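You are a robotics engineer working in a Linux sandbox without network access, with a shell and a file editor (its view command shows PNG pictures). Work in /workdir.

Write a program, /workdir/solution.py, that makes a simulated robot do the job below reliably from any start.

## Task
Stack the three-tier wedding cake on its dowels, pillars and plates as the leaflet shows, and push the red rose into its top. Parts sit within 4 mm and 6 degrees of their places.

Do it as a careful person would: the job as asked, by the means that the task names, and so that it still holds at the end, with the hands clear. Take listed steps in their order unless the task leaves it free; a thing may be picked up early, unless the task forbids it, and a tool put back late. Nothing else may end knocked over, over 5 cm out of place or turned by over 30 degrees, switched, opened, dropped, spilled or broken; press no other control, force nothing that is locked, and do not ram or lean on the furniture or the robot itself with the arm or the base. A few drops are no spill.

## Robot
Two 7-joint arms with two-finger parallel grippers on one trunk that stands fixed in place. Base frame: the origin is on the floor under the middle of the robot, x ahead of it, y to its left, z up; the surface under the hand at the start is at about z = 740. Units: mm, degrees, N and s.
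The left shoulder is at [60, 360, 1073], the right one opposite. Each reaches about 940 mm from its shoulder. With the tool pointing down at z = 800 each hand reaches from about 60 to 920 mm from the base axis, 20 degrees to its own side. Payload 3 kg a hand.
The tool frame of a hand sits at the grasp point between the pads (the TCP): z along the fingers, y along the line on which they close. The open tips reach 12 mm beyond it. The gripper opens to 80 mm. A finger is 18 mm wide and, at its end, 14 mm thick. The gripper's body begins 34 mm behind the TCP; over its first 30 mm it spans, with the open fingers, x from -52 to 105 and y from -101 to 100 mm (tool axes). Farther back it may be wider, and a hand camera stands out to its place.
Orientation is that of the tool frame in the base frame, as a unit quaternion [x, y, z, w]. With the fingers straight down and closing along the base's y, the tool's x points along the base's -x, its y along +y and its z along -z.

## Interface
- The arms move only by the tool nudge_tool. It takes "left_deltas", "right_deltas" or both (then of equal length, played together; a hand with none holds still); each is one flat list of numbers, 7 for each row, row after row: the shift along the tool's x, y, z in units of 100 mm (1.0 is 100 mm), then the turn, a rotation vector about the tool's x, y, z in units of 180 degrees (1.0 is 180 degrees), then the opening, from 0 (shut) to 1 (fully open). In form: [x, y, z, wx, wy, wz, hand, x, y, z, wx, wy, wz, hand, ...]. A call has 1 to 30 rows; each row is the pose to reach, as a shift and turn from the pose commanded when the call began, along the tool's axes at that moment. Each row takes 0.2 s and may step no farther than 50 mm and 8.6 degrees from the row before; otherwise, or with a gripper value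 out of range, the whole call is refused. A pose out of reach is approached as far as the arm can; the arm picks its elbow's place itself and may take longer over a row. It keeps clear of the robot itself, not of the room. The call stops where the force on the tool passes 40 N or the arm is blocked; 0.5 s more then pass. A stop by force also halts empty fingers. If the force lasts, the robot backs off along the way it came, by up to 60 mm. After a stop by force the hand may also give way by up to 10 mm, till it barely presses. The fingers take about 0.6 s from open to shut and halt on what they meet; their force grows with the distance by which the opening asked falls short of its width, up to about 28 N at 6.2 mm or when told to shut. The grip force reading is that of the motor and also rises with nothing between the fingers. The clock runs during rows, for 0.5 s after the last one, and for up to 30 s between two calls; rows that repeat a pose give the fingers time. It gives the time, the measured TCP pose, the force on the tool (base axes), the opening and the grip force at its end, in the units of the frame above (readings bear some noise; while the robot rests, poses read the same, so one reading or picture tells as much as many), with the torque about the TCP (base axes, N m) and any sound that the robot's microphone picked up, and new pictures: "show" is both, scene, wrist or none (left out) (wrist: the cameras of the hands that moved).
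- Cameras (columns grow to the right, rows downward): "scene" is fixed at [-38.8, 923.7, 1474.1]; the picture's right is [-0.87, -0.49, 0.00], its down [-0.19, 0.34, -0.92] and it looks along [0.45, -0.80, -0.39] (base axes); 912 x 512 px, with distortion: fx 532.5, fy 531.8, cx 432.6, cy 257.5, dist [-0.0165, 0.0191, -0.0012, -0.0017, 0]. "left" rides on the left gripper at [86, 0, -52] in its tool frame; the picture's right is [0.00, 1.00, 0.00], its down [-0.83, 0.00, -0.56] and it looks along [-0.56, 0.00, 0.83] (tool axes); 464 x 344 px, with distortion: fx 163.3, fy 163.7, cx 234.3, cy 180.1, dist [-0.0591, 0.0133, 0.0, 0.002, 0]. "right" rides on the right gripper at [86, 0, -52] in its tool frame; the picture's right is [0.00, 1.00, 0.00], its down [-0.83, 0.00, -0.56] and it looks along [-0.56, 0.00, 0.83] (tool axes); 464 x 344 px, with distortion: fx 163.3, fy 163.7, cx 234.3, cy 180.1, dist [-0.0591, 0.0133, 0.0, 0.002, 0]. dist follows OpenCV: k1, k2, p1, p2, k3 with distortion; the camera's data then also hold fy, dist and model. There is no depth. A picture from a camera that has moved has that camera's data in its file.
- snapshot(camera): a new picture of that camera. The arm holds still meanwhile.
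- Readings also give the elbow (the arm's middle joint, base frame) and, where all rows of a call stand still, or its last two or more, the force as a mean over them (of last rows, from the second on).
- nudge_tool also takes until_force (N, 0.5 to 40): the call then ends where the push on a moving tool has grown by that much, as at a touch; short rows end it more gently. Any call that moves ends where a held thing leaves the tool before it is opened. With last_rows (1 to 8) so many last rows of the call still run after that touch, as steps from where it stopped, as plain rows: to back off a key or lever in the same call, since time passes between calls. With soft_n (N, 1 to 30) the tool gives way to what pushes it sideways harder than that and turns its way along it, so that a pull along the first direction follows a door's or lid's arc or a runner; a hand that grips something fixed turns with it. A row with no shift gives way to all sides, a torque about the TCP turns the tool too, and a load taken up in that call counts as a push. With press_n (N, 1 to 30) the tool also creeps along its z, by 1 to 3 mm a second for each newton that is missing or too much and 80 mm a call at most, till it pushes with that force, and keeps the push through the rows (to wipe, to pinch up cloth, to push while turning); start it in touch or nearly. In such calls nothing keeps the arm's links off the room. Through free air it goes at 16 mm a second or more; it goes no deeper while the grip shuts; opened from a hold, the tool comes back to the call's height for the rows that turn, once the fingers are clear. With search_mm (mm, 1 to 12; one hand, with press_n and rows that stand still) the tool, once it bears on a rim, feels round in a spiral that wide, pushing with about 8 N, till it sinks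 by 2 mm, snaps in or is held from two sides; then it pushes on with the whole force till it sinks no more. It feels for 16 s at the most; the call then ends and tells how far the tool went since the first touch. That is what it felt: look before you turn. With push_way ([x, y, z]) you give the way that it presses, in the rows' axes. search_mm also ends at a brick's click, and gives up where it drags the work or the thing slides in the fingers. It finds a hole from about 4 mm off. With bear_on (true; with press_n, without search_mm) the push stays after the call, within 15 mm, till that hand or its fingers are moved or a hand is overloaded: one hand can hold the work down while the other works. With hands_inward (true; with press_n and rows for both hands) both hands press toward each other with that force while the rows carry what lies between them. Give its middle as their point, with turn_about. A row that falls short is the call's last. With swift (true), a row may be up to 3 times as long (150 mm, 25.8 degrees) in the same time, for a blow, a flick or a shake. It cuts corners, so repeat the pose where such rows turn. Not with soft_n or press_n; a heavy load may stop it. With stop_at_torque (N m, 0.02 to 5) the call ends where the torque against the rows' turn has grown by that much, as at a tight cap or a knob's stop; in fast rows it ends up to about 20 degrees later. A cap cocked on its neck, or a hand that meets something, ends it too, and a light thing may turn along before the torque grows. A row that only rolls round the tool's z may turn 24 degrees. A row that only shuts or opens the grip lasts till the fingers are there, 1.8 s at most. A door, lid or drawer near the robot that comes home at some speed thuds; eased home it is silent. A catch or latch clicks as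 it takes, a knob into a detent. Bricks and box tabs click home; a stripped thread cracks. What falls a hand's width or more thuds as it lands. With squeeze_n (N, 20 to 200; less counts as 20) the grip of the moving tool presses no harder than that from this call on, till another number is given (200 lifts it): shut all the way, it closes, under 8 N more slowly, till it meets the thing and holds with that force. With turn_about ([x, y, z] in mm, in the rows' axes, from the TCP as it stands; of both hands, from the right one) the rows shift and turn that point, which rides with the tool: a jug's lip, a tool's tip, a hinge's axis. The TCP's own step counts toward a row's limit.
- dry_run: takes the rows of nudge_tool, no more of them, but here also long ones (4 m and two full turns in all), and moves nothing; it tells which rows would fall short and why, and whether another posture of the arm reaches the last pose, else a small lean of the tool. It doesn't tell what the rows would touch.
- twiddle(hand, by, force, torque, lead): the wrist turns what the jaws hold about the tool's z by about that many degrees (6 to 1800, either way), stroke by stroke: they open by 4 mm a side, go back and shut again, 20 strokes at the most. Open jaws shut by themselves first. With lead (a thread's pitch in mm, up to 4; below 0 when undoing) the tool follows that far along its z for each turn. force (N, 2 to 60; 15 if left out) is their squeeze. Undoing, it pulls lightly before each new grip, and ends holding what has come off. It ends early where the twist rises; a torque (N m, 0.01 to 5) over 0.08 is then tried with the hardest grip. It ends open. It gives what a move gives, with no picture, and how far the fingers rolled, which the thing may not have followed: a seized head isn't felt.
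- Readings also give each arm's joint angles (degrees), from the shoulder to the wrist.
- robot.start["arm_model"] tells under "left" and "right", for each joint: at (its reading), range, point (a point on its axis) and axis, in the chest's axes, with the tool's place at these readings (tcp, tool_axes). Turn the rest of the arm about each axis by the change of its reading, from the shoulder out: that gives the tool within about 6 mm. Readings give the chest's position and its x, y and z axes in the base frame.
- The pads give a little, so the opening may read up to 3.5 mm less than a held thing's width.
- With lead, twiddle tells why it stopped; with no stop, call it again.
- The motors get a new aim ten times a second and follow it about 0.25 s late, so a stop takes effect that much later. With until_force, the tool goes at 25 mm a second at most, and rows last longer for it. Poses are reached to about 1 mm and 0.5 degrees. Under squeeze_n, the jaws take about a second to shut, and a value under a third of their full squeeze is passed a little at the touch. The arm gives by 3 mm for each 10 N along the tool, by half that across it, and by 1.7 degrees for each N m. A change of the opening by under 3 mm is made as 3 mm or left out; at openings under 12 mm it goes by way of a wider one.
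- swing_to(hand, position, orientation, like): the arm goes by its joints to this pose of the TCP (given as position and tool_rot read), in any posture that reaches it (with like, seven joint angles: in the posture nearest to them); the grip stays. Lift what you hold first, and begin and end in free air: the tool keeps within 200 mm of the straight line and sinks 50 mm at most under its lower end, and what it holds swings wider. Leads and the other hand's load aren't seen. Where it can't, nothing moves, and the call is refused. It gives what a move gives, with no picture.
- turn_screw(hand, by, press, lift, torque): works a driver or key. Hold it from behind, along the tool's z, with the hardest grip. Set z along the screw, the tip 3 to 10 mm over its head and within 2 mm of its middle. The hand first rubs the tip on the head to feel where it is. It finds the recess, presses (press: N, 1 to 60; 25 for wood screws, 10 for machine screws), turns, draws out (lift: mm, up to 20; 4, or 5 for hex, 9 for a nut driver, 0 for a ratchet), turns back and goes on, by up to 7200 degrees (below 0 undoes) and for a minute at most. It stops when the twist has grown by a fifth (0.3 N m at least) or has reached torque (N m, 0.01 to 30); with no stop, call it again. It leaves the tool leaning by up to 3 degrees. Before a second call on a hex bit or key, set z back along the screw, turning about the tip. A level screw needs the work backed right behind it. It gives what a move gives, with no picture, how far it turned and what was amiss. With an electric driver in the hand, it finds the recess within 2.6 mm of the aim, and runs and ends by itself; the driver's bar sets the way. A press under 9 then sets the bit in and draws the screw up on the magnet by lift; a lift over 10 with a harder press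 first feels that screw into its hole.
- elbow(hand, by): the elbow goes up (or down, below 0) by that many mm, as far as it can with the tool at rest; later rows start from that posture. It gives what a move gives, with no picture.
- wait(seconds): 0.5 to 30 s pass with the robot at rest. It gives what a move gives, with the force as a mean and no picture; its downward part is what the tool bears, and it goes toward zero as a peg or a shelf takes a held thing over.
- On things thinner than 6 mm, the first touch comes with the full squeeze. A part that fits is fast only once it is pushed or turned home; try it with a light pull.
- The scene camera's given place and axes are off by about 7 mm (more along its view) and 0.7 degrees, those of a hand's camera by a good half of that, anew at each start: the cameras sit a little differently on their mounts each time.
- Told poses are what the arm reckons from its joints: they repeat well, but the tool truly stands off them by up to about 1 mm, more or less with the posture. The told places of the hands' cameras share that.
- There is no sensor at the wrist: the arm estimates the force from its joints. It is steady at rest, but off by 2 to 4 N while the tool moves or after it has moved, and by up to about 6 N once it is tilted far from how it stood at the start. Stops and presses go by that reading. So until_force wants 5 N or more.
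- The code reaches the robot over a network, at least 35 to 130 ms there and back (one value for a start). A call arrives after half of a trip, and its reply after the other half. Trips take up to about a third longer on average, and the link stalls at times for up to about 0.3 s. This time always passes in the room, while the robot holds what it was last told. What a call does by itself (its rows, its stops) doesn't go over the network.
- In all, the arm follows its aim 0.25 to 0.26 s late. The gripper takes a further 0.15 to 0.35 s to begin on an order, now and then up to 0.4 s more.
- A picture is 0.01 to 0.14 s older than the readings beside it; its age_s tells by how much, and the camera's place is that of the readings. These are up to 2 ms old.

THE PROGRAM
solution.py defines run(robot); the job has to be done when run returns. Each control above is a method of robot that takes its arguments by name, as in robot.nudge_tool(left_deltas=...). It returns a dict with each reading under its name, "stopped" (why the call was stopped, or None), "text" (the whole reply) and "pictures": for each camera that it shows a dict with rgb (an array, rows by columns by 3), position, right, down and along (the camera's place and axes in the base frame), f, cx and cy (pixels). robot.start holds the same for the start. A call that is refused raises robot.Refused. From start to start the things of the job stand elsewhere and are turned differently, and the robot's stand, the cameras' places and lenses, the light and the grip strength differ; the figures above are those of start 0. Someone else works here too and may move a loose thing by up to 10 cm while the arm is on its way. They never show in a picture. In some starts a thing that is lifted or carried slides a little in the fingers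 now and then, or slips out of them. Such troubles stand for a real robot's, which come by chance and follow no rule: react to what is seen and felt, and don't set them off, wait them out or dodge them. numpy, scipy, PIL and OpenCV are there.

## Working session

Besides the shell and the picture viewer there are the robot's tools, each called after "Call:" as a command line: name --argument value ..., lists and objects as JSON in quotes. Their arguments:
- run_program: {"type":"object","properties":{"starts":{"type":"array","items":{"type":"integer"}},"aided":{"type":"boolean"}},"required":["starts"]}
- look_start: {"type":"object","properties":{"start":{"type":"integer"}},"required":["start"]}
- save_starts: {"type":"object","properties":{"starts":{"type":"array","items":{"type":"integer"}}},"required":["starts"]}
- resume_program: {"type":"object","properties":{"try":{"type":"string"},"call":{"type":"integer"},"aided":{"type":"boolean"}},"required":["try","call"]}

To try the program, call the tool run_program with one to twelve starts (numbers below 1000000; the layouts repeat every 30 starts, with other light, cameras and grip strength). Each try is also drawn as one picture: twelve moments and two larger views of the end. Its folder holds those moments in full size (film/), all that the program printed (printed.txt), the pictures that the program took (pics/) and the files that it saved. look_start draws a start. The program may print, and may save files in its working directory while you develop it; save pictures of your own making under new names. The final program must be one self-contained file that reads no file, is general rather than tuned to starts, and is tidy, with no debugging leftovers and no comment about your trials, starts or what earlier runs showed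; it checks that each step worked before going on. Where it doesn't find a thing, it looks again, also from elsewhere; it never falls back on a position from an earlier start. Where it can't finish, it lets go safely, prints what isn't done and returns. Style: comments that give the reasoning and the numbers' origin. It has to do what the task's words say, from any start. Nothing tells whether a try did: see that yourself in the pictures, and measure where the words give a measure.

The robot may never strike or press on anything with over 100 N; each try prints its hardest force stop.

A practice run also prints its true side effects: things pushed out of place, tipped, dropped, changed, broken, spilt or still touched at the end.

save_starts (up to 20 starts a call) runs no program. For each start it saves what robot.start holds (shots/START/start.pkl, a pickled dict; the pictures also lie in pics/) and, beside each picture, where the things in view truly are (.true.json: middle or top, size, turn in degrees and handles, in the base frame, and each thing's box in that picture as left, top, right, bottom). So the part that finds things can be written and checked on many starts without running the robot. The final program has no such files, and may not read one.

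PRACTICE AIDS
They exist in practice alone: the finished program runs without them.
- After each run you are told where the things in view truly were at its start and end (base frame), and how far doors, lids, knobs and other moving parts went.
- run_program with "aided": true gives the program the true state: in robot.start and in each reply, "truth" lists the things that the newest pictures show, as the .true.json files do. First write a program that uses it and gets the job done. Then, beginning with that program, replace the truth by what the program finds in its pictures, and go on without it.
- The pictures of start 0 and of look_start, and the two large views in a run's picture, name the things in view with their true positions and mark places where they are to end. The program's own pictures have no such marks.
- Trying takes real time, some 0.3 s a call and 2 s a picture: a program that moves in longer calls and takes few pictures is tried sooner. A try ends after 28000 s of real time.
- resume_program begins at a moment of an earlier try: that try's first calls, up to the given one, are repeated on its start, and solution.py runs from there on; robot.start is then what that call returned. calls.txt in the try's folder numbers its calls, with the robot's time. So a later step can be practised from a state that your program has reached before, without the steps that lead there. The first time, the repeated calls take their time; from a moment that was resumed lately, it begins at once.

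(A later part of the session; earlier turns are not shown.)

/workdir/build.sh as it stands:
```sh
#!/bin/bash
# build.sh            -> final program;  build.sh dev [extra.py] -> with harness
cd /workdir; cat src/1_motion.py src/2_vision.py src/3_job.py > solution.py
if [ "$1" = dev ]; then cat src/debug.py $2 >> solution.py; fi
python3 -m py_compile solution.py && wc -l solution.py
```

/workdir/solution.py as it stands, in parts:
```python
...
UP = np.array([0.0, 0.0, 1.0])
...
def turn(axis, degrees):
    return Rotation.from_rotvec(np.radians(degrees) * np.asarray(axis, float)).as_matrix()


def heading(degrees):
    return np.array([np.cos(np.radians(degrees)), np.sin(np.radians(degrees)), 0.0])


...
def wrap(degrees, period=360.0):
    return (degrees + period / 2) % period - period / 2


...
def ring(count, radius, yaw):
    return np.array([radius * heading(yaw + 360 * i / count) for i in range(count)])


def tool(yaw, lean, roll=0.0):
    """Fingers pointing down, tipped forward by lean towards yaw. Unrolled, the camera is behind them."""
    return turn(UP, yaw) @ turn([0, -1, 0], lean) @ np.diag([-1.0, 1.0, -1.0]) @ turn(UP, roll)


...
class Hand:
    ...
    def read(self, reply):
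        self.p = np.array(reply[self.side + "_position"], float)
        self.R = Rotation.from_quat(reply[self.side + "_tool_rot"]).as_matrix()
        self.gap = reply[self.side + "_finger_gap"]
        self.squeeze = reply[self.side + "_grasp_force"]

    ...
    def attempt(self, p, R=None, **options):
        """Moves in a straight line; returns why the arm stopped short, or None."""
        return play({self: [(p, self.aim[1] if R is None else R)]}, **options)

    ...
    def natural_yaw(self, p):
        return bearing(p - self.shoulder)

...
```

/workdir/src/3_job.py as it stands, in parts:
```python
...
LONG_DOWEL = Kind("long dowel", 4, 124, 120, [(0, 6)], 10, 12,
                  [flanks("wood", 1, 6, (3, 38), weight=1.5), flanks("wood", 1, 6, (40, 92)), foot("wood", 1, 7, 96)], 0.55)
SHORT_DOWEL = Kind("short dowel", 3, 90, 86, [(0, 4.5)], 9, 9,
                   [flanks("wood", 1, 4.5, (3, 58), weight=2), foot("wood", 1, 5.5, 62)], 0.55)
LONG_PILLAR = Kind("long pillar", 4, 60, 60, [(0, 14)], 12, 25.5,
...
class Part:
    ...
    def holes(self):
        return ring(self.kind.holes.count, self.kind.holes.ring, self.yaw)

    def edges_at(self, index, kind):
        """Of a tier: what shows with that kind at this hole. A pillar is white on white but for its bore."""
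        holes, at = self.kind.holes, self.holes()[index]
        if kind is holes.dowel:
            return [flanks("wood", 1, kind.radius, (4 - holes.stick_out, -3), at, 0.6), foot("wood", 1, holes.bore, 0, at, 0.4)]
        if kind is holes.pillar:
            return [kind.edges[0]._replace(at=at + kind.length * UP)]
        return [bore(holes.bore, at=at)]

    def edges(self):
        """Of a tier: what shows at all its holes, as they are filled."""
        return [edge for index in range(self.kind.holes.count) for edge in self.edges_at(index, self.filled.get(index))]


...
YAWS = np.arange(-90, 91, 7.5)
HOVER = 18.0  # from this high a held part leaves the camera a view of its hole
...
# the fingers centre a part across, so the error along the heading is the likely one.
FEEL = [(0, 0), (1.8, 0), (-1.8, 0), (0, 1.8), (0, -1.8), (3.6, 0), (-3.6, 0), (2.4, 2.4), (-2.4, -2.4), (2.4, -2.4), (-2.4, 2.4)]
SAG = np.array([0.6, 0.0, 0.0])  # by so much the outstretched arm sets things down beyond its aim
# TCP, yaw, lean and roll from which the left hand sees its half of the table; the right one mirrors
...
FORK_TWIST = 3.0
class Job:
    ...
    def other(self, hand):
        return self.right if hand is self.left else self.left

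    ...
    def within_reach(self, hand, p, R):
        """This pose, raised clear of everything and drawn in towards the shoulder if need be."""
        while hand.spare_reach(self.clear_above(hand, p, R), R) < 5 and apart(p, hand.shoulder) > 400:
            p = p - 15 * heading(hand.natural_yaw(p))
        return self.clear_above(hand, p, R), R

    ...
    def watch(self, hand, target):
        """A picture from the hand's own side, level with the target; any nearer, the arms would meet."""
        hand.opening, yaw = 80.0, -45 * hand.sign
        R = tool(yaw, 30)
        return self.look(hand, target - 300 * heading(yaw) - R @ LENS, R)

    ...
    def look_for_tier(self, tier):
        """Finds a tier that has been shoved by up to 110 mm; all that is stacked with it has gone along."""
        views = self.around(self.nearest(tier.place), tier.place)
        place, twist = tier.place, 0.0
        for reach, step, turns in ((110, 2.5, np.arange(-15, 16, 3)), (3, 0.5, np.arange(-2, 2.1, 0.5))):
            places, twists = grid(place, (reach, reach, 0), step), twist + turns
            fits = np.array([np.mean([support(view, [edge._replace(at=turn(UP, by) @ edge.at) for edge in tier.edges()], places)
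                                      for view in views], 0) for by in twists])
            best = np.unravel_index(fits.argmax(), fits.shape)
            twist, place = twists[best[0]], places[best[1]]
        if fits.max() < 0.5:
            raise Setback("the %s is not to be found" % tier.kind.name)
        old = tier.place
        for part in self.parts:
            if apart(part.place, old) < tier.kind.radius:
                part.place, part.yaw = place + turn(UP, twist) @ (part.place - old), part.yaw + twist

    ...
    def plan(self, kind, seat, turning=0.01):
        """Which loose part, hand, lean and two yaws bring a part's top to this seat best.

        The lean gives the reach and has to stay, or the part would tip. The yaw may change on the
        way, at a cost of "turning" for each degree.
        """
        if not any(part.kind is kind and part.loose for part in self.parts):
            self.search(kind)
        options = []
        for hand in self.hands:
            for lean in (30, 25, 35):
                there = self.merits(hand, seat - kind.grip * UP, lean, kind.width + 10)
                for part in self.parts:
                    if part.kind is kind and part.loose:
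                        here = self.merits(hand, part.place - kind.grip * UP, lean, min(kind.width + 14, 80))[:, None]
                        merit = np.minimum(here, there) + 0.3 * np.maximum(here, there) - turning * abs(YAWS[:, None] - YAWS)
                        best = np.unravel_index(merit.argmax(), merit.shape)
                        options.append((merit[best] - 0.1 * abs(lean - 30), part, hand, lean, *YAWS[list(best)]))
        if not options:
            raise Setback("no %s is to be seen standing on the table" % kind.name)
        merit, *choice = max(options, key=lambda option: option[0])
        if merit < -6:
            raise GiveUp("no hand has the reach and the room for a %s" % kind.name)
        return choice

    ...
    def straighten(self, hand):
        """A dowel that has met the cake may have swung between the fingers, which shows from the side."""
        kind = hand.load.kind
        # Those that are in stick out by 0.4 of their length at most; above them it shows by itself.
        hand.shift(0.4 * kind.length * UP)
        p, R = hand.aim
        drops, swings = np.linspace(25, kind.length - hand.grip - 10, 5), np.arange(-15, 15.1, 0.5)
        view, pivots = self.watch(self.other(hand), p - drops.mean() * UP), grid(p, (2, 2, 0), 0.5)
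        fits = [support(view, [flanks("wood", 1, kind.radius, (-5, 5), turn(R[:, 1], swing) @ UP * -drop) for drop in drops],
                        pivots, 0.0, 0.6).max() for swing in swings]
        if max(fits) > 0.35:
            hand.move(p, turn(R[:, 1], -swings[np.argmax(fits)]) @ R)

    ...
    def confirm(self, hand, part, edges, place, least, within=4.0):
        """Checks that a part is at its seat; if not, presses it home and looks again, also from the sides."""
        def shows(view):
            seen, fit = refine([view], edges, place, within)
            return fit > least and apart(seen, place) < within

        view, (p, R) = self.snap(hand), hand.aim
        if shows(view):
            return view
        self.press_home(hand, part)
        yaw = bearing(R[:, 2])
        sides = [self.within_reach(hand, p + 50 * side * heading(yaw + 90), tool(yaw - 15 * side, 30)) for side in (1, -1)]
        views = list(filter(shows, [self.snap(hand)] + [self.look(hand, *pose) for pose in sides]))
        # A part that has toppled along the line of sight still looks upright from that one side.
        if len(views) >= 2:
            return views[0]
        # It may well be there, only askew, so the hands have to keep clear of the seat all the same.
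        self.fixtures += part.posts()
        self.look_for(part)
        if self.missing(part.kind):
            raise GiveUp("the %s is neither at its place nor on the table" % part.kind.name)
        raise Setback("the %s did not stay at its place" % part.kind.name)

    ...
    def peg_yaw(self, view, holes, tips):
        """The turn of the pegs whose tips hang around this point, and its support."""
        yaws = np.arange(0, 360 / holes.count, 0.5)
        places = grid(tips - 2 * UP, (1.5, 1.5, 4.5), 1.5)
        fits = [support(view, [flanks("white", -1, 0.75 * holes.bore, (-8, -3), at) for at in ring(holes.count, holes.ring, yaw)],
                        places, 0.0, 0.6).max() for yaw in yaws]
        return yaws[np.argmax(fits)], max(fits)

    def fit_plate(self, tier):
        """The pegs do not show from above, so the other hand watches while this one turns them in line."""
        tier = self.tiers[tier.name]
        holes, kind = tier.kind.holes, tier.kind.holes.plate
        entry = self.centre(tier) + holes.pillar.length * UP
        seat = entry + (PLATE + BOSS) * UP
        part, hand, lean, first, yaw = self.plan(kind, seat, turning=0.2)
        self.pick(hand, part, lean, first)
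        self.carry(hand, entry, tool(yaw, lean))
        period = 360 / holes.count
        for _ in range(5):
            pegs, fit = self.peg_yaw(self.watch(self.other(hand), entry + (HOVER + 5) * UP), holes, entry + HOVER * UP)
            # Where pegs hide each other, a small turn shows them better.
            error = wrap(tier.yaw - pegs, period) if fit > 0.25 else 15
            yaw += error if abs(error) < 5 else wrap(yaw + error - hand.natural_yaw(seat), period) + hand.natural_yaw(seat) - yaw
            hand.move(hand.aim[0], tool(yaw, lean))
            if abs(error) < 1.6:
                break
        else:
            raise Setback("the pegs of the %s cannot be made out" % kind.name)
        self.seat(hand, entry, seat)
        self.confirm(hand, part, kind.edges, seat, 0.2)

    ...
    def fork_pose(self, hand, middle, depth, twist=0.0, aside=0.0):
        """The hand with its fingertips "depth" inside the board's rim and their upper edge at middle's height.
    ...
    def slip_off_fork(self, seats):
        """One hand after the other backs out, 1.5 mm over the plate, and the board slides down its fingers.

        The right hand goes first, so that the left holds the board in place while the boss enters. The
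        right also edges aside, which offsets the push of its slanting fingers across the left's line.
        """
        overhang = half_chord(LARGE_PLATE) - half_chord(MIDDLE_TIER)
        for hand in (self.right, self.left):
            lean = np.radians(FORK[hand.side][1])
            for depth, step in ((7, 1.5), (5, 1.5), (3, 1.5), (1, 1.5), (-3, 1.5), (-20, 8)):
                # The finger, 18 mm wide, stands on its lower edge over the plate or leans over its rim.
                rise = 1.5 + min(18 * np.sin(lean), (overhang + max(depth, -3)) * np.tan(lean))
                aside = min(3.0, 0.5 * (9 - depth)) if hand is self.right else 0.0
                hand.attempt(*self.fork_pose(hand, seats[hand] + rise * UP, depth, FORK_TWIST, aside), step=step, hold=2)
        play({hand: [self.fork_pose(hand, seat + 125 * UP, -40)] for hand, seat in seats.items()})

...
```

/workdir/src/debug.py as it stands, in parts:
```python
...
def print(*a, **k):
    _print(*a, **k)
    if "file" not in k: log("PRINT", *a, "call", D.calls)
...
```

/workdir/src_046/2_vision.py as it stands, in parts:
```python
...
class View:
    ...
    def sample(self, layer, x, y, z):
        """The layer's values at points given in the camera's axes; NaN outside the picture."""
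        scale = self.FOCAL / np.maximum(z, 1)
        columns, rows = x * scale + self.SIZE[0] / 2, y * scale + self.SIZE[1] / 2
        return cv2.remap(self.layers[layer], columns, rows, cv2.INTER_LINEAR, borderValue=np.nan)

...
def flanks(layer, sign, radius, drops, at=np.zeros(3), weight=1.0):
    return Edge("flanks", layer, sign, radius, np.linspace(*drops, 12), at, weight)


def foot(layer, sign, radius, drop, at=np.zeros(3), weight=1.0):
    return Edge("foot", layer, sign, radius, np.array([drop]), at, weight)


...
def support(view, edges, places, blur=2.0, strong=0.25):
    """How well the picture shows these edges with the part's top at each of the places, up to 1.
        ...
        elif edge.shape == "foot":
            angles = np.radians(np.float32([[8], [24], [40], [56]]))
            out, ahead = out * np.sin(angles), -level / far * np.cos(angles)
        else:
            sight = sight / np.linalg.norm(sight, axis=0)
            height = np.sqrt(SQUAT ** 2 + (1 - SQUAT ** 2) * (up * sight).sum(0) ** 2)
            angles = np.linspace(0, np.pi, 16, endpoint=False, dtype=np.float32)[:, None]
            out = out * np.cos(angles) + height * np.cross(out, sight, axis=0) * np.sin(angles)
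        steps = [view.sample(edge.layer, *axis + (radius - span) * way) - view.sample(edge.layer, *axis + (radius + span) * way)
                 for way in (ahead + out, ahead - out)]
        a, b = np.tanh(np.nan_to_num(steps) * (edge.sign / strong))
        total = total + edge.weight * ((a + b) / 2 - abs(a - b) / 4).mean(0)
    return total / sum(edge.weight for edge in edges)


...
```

```bash
cd /workdir; python3 - <<'EOF'
def sub(p,pairs):
    s=open(p).read()
    for a,b in pairs:
        assert s.count(a)==1,(a,s.count(a))
        s=s.replace(a,b)
    open(p,'w').write(s)
sub('src/2_vision.py',[('''        steps = [view.sample(edge.layer, *axis + (radius - span) * way) - view.sample(edge.layer, *axis + (radius + span) * way)
                 for way in (ahead + out, ahead - out)]
''','''        steps = [view.sample(edge.layer, *axis + (radius - span) * way)
                 - view.sample(edge.layer, *axis + (radius + span) * way) for way in (ahead + out, ahead - out)]
''')])
sub('src/3_job.py',[
('''                  [flanks("wood", 1, 6, (3, 38), weight=1.5), flanks("wood", 1, 6, (40, 92)), foot("wood", 1, 7, 96)], 0.55)
''','''                  [flanks("wood", 1, 6, (3, 38), weight=1.5), flanks("wood", 1, 6, (40, 92)),
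                   foot("wood", 1, 7, 96)], 0.55)
'''),
('''            return [flanks("wood", 1, kind.radius, (4 - holes.stick_out, -3), at, 0.6), foot("wood", 1, holes.bore, 0, at, 0.4)]
''','''            return [flanks("wood", 1, kind.radius, (4 - holes.stick_out, -3), at, 0.6),
                    foot("wood", 1, holes.bore, 0, at, 0.4)]
'''),
('''(3.6, 0), (-3.6, 0), (2.4, 2.4), (-2.4''','''(3.6, 0), (-3.6, 0),
        (2.4, 2.4), (-2.4'''),
('''            fits = np.array([np.mean([support(view, [edge._replace(at=turn(UP, by) @ edge.at) for edge in tier.edges()], places)
                                      for view in views], 0) for by in twists])
''','''            turned = [[edge._replace(at=turn(UP, by) @ edge.at) for edge in tier.edges()] for by in twists]
            fits = np.mean([[support(view, edges, places) for edges in turned] for view in views], 0)
'''),
('''                        merit = np.minimum(here, there) + 0.3 * np.maximum(here, there) - turning * abs(YAWS[:, None] - YAWS)
''','''                        merit = np.minimum(here, there) + 0.3 * np.maximum(here, there) - turning * yaw_change
'''),
('''        options = []
        for hand in self.hands:
            for lean in (30, 25, 35):''','''        options, yaw_change = [], abs(YAWS[:, None] - YAWS)
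        for hand in self.hands:
            for lean in (30, 25, 35):'''),
('''        fits = [support(view, [flanks("wood", 1, kind.radius, (-5, 5), turn(R[:, 1], swing) @ UP * -drop) for drop in drops],
                        pivots, 0.0, 0.6).max() for swing in swings]
''','''        swung = [[flanks("wood", 1, kind.radius, (-5, 5), turn(R[:, 1], swing) @ UP * -drop) for drop in drops]
                 for swing in swings]
        fits = [support(view, edges, pivots, 0.0, 0.6).max() for edges in swung]
'''),
('''        sides = [self.within_reach(hand, p + 50 * side * heading(yaw + 90), tool(yaw - 15 * side, 30)) for side in (1, -1)]
''','''        sides = [self.within_reach(hand, p + 50 * side * heading(yaw + 90), tool(yaw - 15 * side, 30))
                 for side in (1, -1)]
'''),
('''        fits = [support(view, [flanks("white", -1, 0.75 * holes.bore, (-8, -3), at) for at in ring(holes.count, holes.ring, yaw)],
                        places, 0.0, 0.6).max() for yaw in yaws]
''','''        turned = [[flanks("white", -1, 0.75 * holes.bore, (-8, -3), at) for at in ring(holes.count, holes.ring, yaw)]
                  for yaw in yaws]
        fits = [support(view, edges, places, 0.0, 0.6).max() for edges in turned]
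'''),
('''        period = 360 / holes.count
        for _ in range(5):
            pegs, fit = self.peg_yaw(self.watch(self.other(hand), entry + (HOVER + 5) * UP), holes, entry + HOVER * UP)
''','''        period, natural = 360 / holes.count, hand.natural_yaw(seat)
        for _ in range(5):
            view = self.watch(self.other(hand), entry + (HOVER + 5) * UP)
            pegs, fit = self.peg_yaw(view, holes, entry + HOVER * UP)
'''),
('''            yaw += error if abs(error) < 5 else wrap(yaw + error - hand.natural_yaw(seat), period) + hand.natural_yaw(seat) - yaw
''','''            # For a large turn, any peg may go to any pillar, so the hand takes the yaw that suits it best.
            yaw = yaw + error if abs(error) < 5 else natural + wrap(yaw + error - natural, period)
'''),
('''                hand.attempt(*self.fork_pose(hand, seats[hand] + rise * UP, depth, FORK_TWIST, aside), step=step, hold=2)
''','''                p, R = self.fork_pose(hand, seats[hand] + rise * UP, depth, FORK_TWIST, aside)
                hand.attempt(p, R, step=step, hold=2)
'''),
])
EOF
./build.sh; awk 'length>120 {print NR": "$0}' solution.py; python3 t_moved.py | head -5; sed -n '/    def feel_down/,/    def release/p' solution.py
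```

```text
1257 solution.py
L rows dx=+100..-100, cols dy=+100..-100
 100   .  .  .  .  .  9  .  .  .  .  .
  80   .  .  .  .  9  9  9  9  9  .  .
  60   .  .  .  .  9  9  9  9  9  9  .
  40   .  .  .  .  9  9  9  9  9  9  .
    def feel_down(self, hand, z):
        """Down to z in steps of 3 mm, as long as the hand follows.

        The arm gives by 0.6 mm for each N, so its lag shows a touch far sooner than the force reading
        does, and one step too many presses with less than dents the cake. The cake gives by 1.8 mm for
        each N, though, so a part that misses its hole goes down by 6 to 9 mm before the lag shows.
        """
        lags = [0.0, hand.p[2] - hand.aim[0][2]]
        while hand.aim[0][2] > z + 0.1:
            stopped = hand.attempt(hand.aim[0] - min(3, hand.aim[0][2] - z) * UP, step=1.5, hold=2)
            lags.append(hand.p[2] - hand.aim[0][2])
            # In free air the lag scatters by 0.35 mm.
            if stopped or lags[-1] - np.median(lags[:-1]) > 1.3:
                return False
        return True

    def straighten(self, hand):
        """A dowel that has met the cake may have swung between the fingers, which shows from the side."""
        kind = hand.load.kind
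        # Those that are in stick out by 0.4 of their length at most; above them it shows by itself.
        hand.shift(0.4 * kind.length * UP)
        p, R = hand.aim
        drops, swings = np.linspace(25, kind.length - hand.grip - 10, 5), np.arange(-15, 15.1, 0.5)
        view, pivots = self.watch(self.other(hand), p - drops.mean() * UP), grid(p, (2, 2, 0), 0.5)
        swung = [[flanks("wood", 1, kind.radius, (-5, 5), turn(R[:, 1], swing) @ UP * -drop) for drop in drops]
                 for swing in swings]
        fits = [support(view, edges, pivots, 0.0, 0.6).max() for edges in swung]
        if max(fits) > 0.35:
            hand.move(p, turn(R[:, 1], -swings[np.argmax(fits)]) @ R)

    def seat(self, hand, entry, seat, short=2.0):
        """Feels the load's underside in at the entry, lowers its top to the seat and lets go.

        The fits are loose, so the last millimetres ("short") can be left to the part's own weight.
        """
        part = hand.load
        kind, yaw, start = part.kind, bearing(hand.aim[1][:, 2]), hand.aim[0][2]
        depth = min(14.0, entry[2] + kind.length - seat[2] - short)
        for along, across in FEEL:
            hand.move(lifted(entry + along * heading(yaw) + across * heading(yaw + 90), start), step=10)
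            hand.settle()
            if self.feel_down(hand, entry[2] + kind.length - hand.grip - depth):
                break
            # If the cake has not given by 4 mm at least, the part has slid down in the fingers.
            hand.grip = min(hand.grip, entry[2] + kind.length - hand.p[2] - 4)
            start = entry[2] + kind.length - hand.grip + 5
            hand.move(lifted(hand.aim[0], start))
            if kind in (LONG_DOWEL, SHORT_DOWEL):
                self.straighten(hand)
            elif kind is ROSE:
                entry = self.sight_stem(hand)
        else:
            raise Setback("the %s does not go in" % kind.name)
        if not hand.holds():
            raise Setback("the %s slipped out" % kind.name)
        binds = not self.lower(hand, seat[2] - hand.grip + short)
        if binds:
            # Held a little askew, a part binds. Between slack fingers it rights itself and slides on.
            hand.set_opening(kind.width + 3)
        part.place, part.loose = seat, False
        self.release(hand)
        if binds:
            self.press_home(hand, part)

    def release(self, hand):
```

```bash
cd /workdir && ./build.sh && wc -l solution.py && python -c "import ast;ast.parse(open('solution.py').read());print('ok')" && md5sum solution.py && grep -n "truth\|open(\|pickle" solution.py | head
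```

```text
1257 solution.py
1257 solution.py
ok
2b95a9ca17f64dc1cbdfbe886b8a0a23  solution.py
```

```bash
cd /workdir && sed -n 1,330p solution.py
```

```text
"""Stacks the three-tier wedding cake as the leaflet shows and pushes the rose into its top.

The hand cameras first survey the table and calibrate themselves on the holes in the tiers. Each
part is then looked at from two sides, carried over the stack and felt into its place, and a picture
confirms that it stands there. The middle tier is too wide for a gripper and too soft to be pressed,
so both hands lift it by its board. Units are mm, degrees and N, in the base frame.
"""
from collections import namedtuple
from itertools import permutations

import cv2
import numpy as np
from scipy.ndimage import map_coordinates
from scipy.optimize import least_squares
from scipy.spatial.transform import Rotation

UP = np.array([0.0, 0.0, 1.0])


class Setback(Exception):
    """Something went wrong that a new attempt at the same step may put right."""


class GiveUp(Exception):
    """Going on would only do damage."""


# ------------------------------------------------------------------------------------- geometry

def turn(axis, degrees):
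    return Rotation.from_rotvec(np.radians(degrees) * np.asarray(axis, float)).as_matrix()


def heading(degrees):
    return np.array([np.cos(np.radians(degrees)), np.sin(np.radians(degrees)), 0.0])


def bearing(v):
    return np.degrees(np.arctan2(v[1], v[0]))


def wrap(degrees, period=360.0):
    return (degrees + period / 2) % period - period / 2


def apart(a, b):
    """Distance as seen from above."""
    return np.hypot(a[..., 0] - b[0], a[..., 1] - b[1])


def lifted(p, z):
    return np.array([p[0], p[1], z], float)


def ring(count, radius, yaw):
    return np.array([radius * heading(yaw + 360 * i / count) for i in range(count)])


def tool(yaw, lean, roll=0.0):
    """Fingers pointing down, tipped forward by lean towards yaw. Unrolled, the camera is behind them."""
    return turn(UP, yaw) @ turn([0, -1, 0], lean) @ np.diag([-1.0, 1.0, -1.0]) @ turn(UP, roll)


def angle_between(a, b):
    return np.degrees(Rotation.from_matrix(a.T @ b).magnitude())


def between(a, b, count):
    """Even steps from pose a (left out) to pose b."""
    spin = Rotation.from_matrix(a[1].T @ b[1]).as_rotvec()
    return [(a[0] + s * (b[0] - a[0]), a[1] @ Rotation.from_rotvec(s * spin).as_matrix())
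            for s in np.arange(1, count + 1) / count]


def block(*spans):
    """Points on the faces of a box, at most 12 mm apart so that no dowel fits between them."""
    axes = [np.linspace(a, b, 2 + int(abs(b - a) / 12)) for a, b in spans]
    points = np.stack(np.meshgrid(*axes, indexing="ij"), -1).reshape(-1, 3)
    return points[((points == points.min(0)) | (points == points.max(0))).any(1)]


def clearance(points, posts):
    """Least distance from points to upright cylinders, given as x, y, top and radius."""
    posts = np.reshape(posts, (-1, 4))
    beside = np.hypot(points[:, :1] - posts[:, 0], points[:, 1:2] - posts[:, 1]) - posts[:, 3]
    above = points[:, 2:] - posts[:, 2]
    inside = np.minimum(np.maximum(beside, above), 0)
    return (np.hypot(np.maximum(beside, 0), np.maximum(above, 0)) + inside).min(initial=1000)


# ------------------------------------------------------------------------------------------ arms

# The camera's place on the gripper and the gripper's shape, in tool axes: palm, flange and camera.
LENS = np.array([86.0, 0.0, -52.0])
BODY = np.vstack([block((-20, 20), (-101, 101), (-82, -34)),
                  block((-52, 52), (-52, 52), (-160, -85))[::2],
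                  block((-52, 20), (-52, 52), (-85, -46))[::2],
                  block((-10, 12), (-30, 30), (-25, 0)) @ turn([0, -1, 0], 34).T + LENS])
# The farthest that the wrist gets from the shoulder, a little short of the stretched arm.
REACH = 712.0
# How far the fingers' lowest edge lies under the TCP at a lean of 30 degrees: 12 cos + 9 sin.
TIP = 15.0
# How far a part can slide down in the fingers and still be held: from the TCP to that edge.
SLIDE = TIP


class Hand:
    def __init__(self, robot, side):
        self.robot, self.side = robot, side
        self.sign = 1 if side == "left" else -1
        self.shoulder = np.array([60.0, 360.0 * self.sign, 1073.0])
        self.opening = 80.0
        self.mount = np.zeros(6)  # the camera's shift and turn on its mount, in its own axes
        self.load, self.grip = None, 0.0  # the part between the fingers, and its top's height over the TCP
        self.read(robot.start)
        self.aim = self.p, self.R  # the commanded pose, from which rows count

    def read(self, reply):
        self.p = np.array(reply[self.side + "_position"], float)
        self.R = Rotation.from_quat(reply[self.side + "_tool_rot"]).as_matrix()
        self.gap = reply[self.side + "_finger_gap"]
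        self.squeeze = reply[self.side + "_grasp_force"]

    def rows(self, poses):
        p0, R0 = self.aim
        rows = [[*R0.T @ (p - p0) / 100, *Rotation.from_matrix(R0.T @ R).as_rotvec() / np.pi, self.opening / 80]
                for p, R in poses]
        return np.ravel(rows).tolist()

    def attempt(self, p, R=None, **options):
        """Moves in a straight line; returns why the arm stopped short, or None."""
        return play({self: [(p, self.aim[1] if R is None else R)]}, **options)

    def move(self, p, R=None, **options):
        go({self: [(p, self.aim[1] if R is None else R)]}, **options)

    def shift(self, by, **options):
        self.move(self.aim[0] + by, **options)

    def settle(self):
        """In free air, takes out what the arm stands off its aim."""
        p, R = self.aim
        if np.linalg.norm(self.p - p) > 0.5 or angle_between(self.R, R) > 0.3:
            self.aim = self.p, self.R
            self.move(p, R)

    def set_opening(self, mm):
        self.opening = min(mm, 80.0)
        self.attempt(self.aim[0], hold=3)

    def holds(self):
        """Empty fingers read 0.1 N, unless they have shut on each other; a light grip reads unsteadily."""
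        for _ in range(3):
            if self.squeeze > 0.4:
                return self.gap > 0.5 * self.load.kind.width
            self.read(self.robot.wait(seconds=0.5))
        return False

    def roll(self, degrees):
        """Rows that only roll may be 24 degrees long, and a half turn needs its direction given."""
        p, R = self.aim
        count = int(np.ceil(abs(degrees) / 22.5))
        for part in np.array_split(np.arange(1, count + 1), int(np.ceil(count / 4))):
            if send({self: [(p, R @ turn(UP, degrees * i / count)) for i in part]}):
                raise Setback("the %s wrist does not turn that far" % self.side)

    def natural_yaw(self, p):
        return bearing(p - self.shoulder)

    def wrist(self, p, R):
        """By the arm's model the last joint is 207 mm behind the TCP and the wrist 88 mm off its axis."""
        z = R[:, 2]
        flange = p - 207 * z
        back = self.shoulder - flange
        back -= (back @ z) * z
        return flange + 88 * back / np.linalg.norm(back)

    def spare_reach(self, p, R):
        return REACH - np.linalg.norm(self.wrist(p, R) - self.shoulder)

    def drawn_in(self, p, R):
        """This pose, moved on the level towards the shoulder until the arm reaches it."""
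        while self.spare_reach(p, R) < 0 and apart(p, self.shoulder) > 400:
            p = p - 5 * heading(self.natural_yaw(p))
        return p, R

    def fingers(self, p, R, gap):
        """Points on the fingers, which bow outward towards the palm."""
        pieces = [block((-9, 9), (s * (gap / 2 + inner), s * (gap / 2 + outer)), z) for s in (-1, 1)
                  for inner, outer, z in ((0, 14, (-8, 12)), (8, 24, (-18, -8)), (14, 36, (-34, -18)))]
        return np.vstack(pieces) @ R.T + p

    def room(self, p, R, posts):
        """Clearance of the gripper's body, the wrist and the forearm, the last two as balls of 65 mm."""
        wrist = self.wrist(p, R)
        across = np.cross(R[:, 2], wrist - p)
        arm = [wrist + d * across / np.linalg.norm(across) for d in (-50, 0, 50)]
        arm += [wrist + s * (self.shoulder + 250 * UP - wrist) for s in (0.1, 0.2, 0.3)]
        return min(clearance(BODY @ R.T + p, posts), clearance(np.array(arm), posts) - 65)

    def room_to_pass(self, p, R, posts):
        """Clearance of all that moves with the hand: body, fingers and the underside of its load."""
        points = [self.fingers(p, R, max(self.gap, self.opening))]
        if self.load:
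            underside = p - (self.load.kind.length - self.grip + SLIDE) * UP
            points += [underside + ring(12, share * self.load.kind.radius, 0) for share in (0.5, 1)]
        return min(self.room(p, R, posts), clearance(np.vstack(points), posts))


def send(paths, **options):
    """One call of nudge_tool; returns why it ended short of its last row, or None."""
    rows = {hand.side + "_deltas": hand.rows(path) for hand, path in paths.items()}
    reply = next(iter(paths)).robot.nudge_tool(**rows, **options)
    stopped = reply["stopped"]
    for hand, path in paths.items():
        hand.read(reply)
        hand.aim = path[-1]
        # A row out of reach ends the call without a stop; contact alone bends the arm by less.
        if np.linalg.norm(hand.p - hand.aim[0]) > 6 or angle_between(hand.R, hand.aim[1]) > 2.5:
            stopped = stopped or "the %s arm fell short" % hand.side
    if stopped:
        for hand in paths:
            hand.aim = hand.p, hand.R
    return stopped


def play(routes, step=45.0, hold=1, **options):
    """Takes one or both hands through their poses in step, in rows of that many mm and 7.5 degrees."""
    paths = {hand: [hand.aim] for hand in routes}
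    for ends in zip(*routes.values()):
        legs = [(path[-1], end) for path, end in zip(paths.values(), ends)]
        count = max(max(np.linalg.norm(b[0] - a[0]) / step, angle_between(a[1], b[1]) / 7.5) for a, b in legs)
        for path, (a, b) in zip(paths.values(), legs):
            if count > 1e-3:
                path += between(a, b, int(np.ceil(count - 1e-3)))
            # The arm follows a row late, so it rests at each pose lest it cut the corner.
            path += [b] * hold
    for first in range(1, len(path), 30):
        stopped = send({hand: path[first:first + 30] for hand, path in paths.items()}, **options)
        if stopped:
            return stopped
    return None


def go(routes, **options):
    stopped = play(routes, **options)
    if stopped:
        raise Setback(stopped)


# -------------------------------------------------------------------------------------- pictures

# The camera's axes on the gripper, and the outline of a black finger pad as it shows to the camera
# at full opening, both in tool axes.
LENS_AXES = turn([0, -1, 0], 34.21) @ turn(UP, 90)
PAD = np.array([[-9.5, 44.0, -4.6], [-9.5, 48.8, -4.6], [9.5, 48.8, -4.6], [9.5, 48.8, 9.1], [9.5, 44.0, 9.1]])


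class View:
    """A hand camera's picture, freed of distortion and enlarged so that its middle keeps its detail."""

    FOCAL, SIZE = 230.0, (720, 560)

    def __init__(self, hand, shot):
        self.hand = hand
        self.axes = np.array([shot["right"], shot["down"], shot["along"]], float).T
        self.tcp, self.tool = hand.p, self.axes @ LENS_AXES.T
        self.middle = np.array(self.SIZE) / 2
        lens = np.array([[shot["f"], 0, shot["cx"]], [0, shot["fy"], shot["cy"]], [0, 0, 1]])
        ideal = np.array([[self.FOCAL, 0, self.middle[0]], [0, self.FOCAL, self.middle[1]], [0, 0, 1]])
        maps = cv2.initUndistortRectifyMap(lens, np.array(shot["dist"], float), None, ideal, self.SIZE, cv2.CV_32FC1)
        rgb = cv2.remap(shot["rgb"].astype(np.float32), *maps, cv2.INTER_CUBIC, borderValue=[np.nan] * 3)
        rgb = cv2.GaussianBlur(np.maximum(rgb, 0), (0, 0), 0.8)
        self.grey = np.nan_to_num(rgb.mean(2))
        # Steps in the logarithms of the colours depend neither on the light's strength nor on its cast.
        # "wood" sets the dowels off from the blue mat, from white icing and from the paler table.
        r, g, b = np.moveaxis(np.log(rgb + 15), 2, 0).copy()
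        self.layers = {"white": (r + g + 2 * b) / 4, "wood": r - b - 0.5 * g, "warm": r - b, "red": r - g}

    def pose(self, mount=None):
        mount = self.hand.mount if mount is None else mount
        place = self.tcp + self.tool @ LENS + self.axes @ mount[:3]
        return place, self.axes @ Rotation.from_rotvec(np.radians(mount[3:])).as_matrix()

    def project(self, points, mount=None):
        place, axes = self.pose(mount)
        local = (points - place) @ axes
        return local[..., :2] * (self.FOCAL / np.maximum(local[..., 2:], 1)) + self.middle

    def at_height(self, pixels, z):
        place, axes = self.pose()
        rays = np.c_[(pixels - self.middle) / self.FOCAL, np.ones(len(pixels))] @ axes.T
        far = (z - place[2]) / rays[:, 2:]
        return (place + rays * far)[far[:, 0] > 0]

    def sample(self, layer, x, y, z):
        """The layer's values at points given in the camera's axes; NaN outside the picture."""
        scale = self.FOCAL / np.maximum(z, 1)
        columns, rows = x * scale + self.SIZE[0] / 2, y * scale + self.SIZE[1] / 2
        return cv2.remap(self.layers[layer], columns, rows, cv2.INTER_LINEAR, borderValue=np.nan)

    def dots(self):
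        """Middles of the small dark spots in even, bright surroundings: the holes in the icing."""
        grey = self.grey
        around = cv2.morphologyEx(grey, cv2.MORPH_CLOSE, cv2.getStructuringElement(cv2.MORPH_ELLIPSE, (45, 45)))
        _, labels, boxes, _ = cv2.connectedComponentsWithStats((grey < 0.55 * around).astype(np.uint8))
        found = []
        for label, (x, y, w, h, area) in enumerate(boxes):
            if not (8 < area < 1500 and 6 <= x < self.SIZE[0] - w - 6 and 6 <= y < self.SIZE[1] - h - 6):
                continue
            box = np.s_[y - 6:y + h + 6, x - 6:x + w + 6]
            away = cv2.distanceTransform((labels[box] != label).astype(np.uint8), cv2.DIST_L2, 3)
            icing = grey[box][(away > 3) & (away < 6)]
            if icing.std() < 0.08 * icing.mean() and grey[box][away == 0].min() < 0.4 * np.median(icing):
                # The weights are capped so that a hole's lit wall counts as much as its black depth.
                weight = np.clip(0.9 - grey[box] / np.median(icing), 0, 0.55) * (away <= 3)
                found.append([np.average(axis, weights=weight) for axis in np.mgrid[box][::-1]])
        return np.array(found).reshape(-1, 2)


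# All the parts are round and stand upright, so each is known by a few edges: level circles, the two
# flanks of a cylinder and the near side of its foot. Across an edge the layer rises inward (sign 1)
# or falls (sign -1). Drops count down from the part's top, and "at" is the offset from its axis.
Edge = namedtuple("Edge", "shape layer sign radius drops at weight")
SQUAT = 0.65


def rim(layer, sign, radius, drop=0.0, at=np.zeros(3), weight=1.0):
    return Edge("rim", layer, sign, radius, np.array([drop]), at, weight)
```

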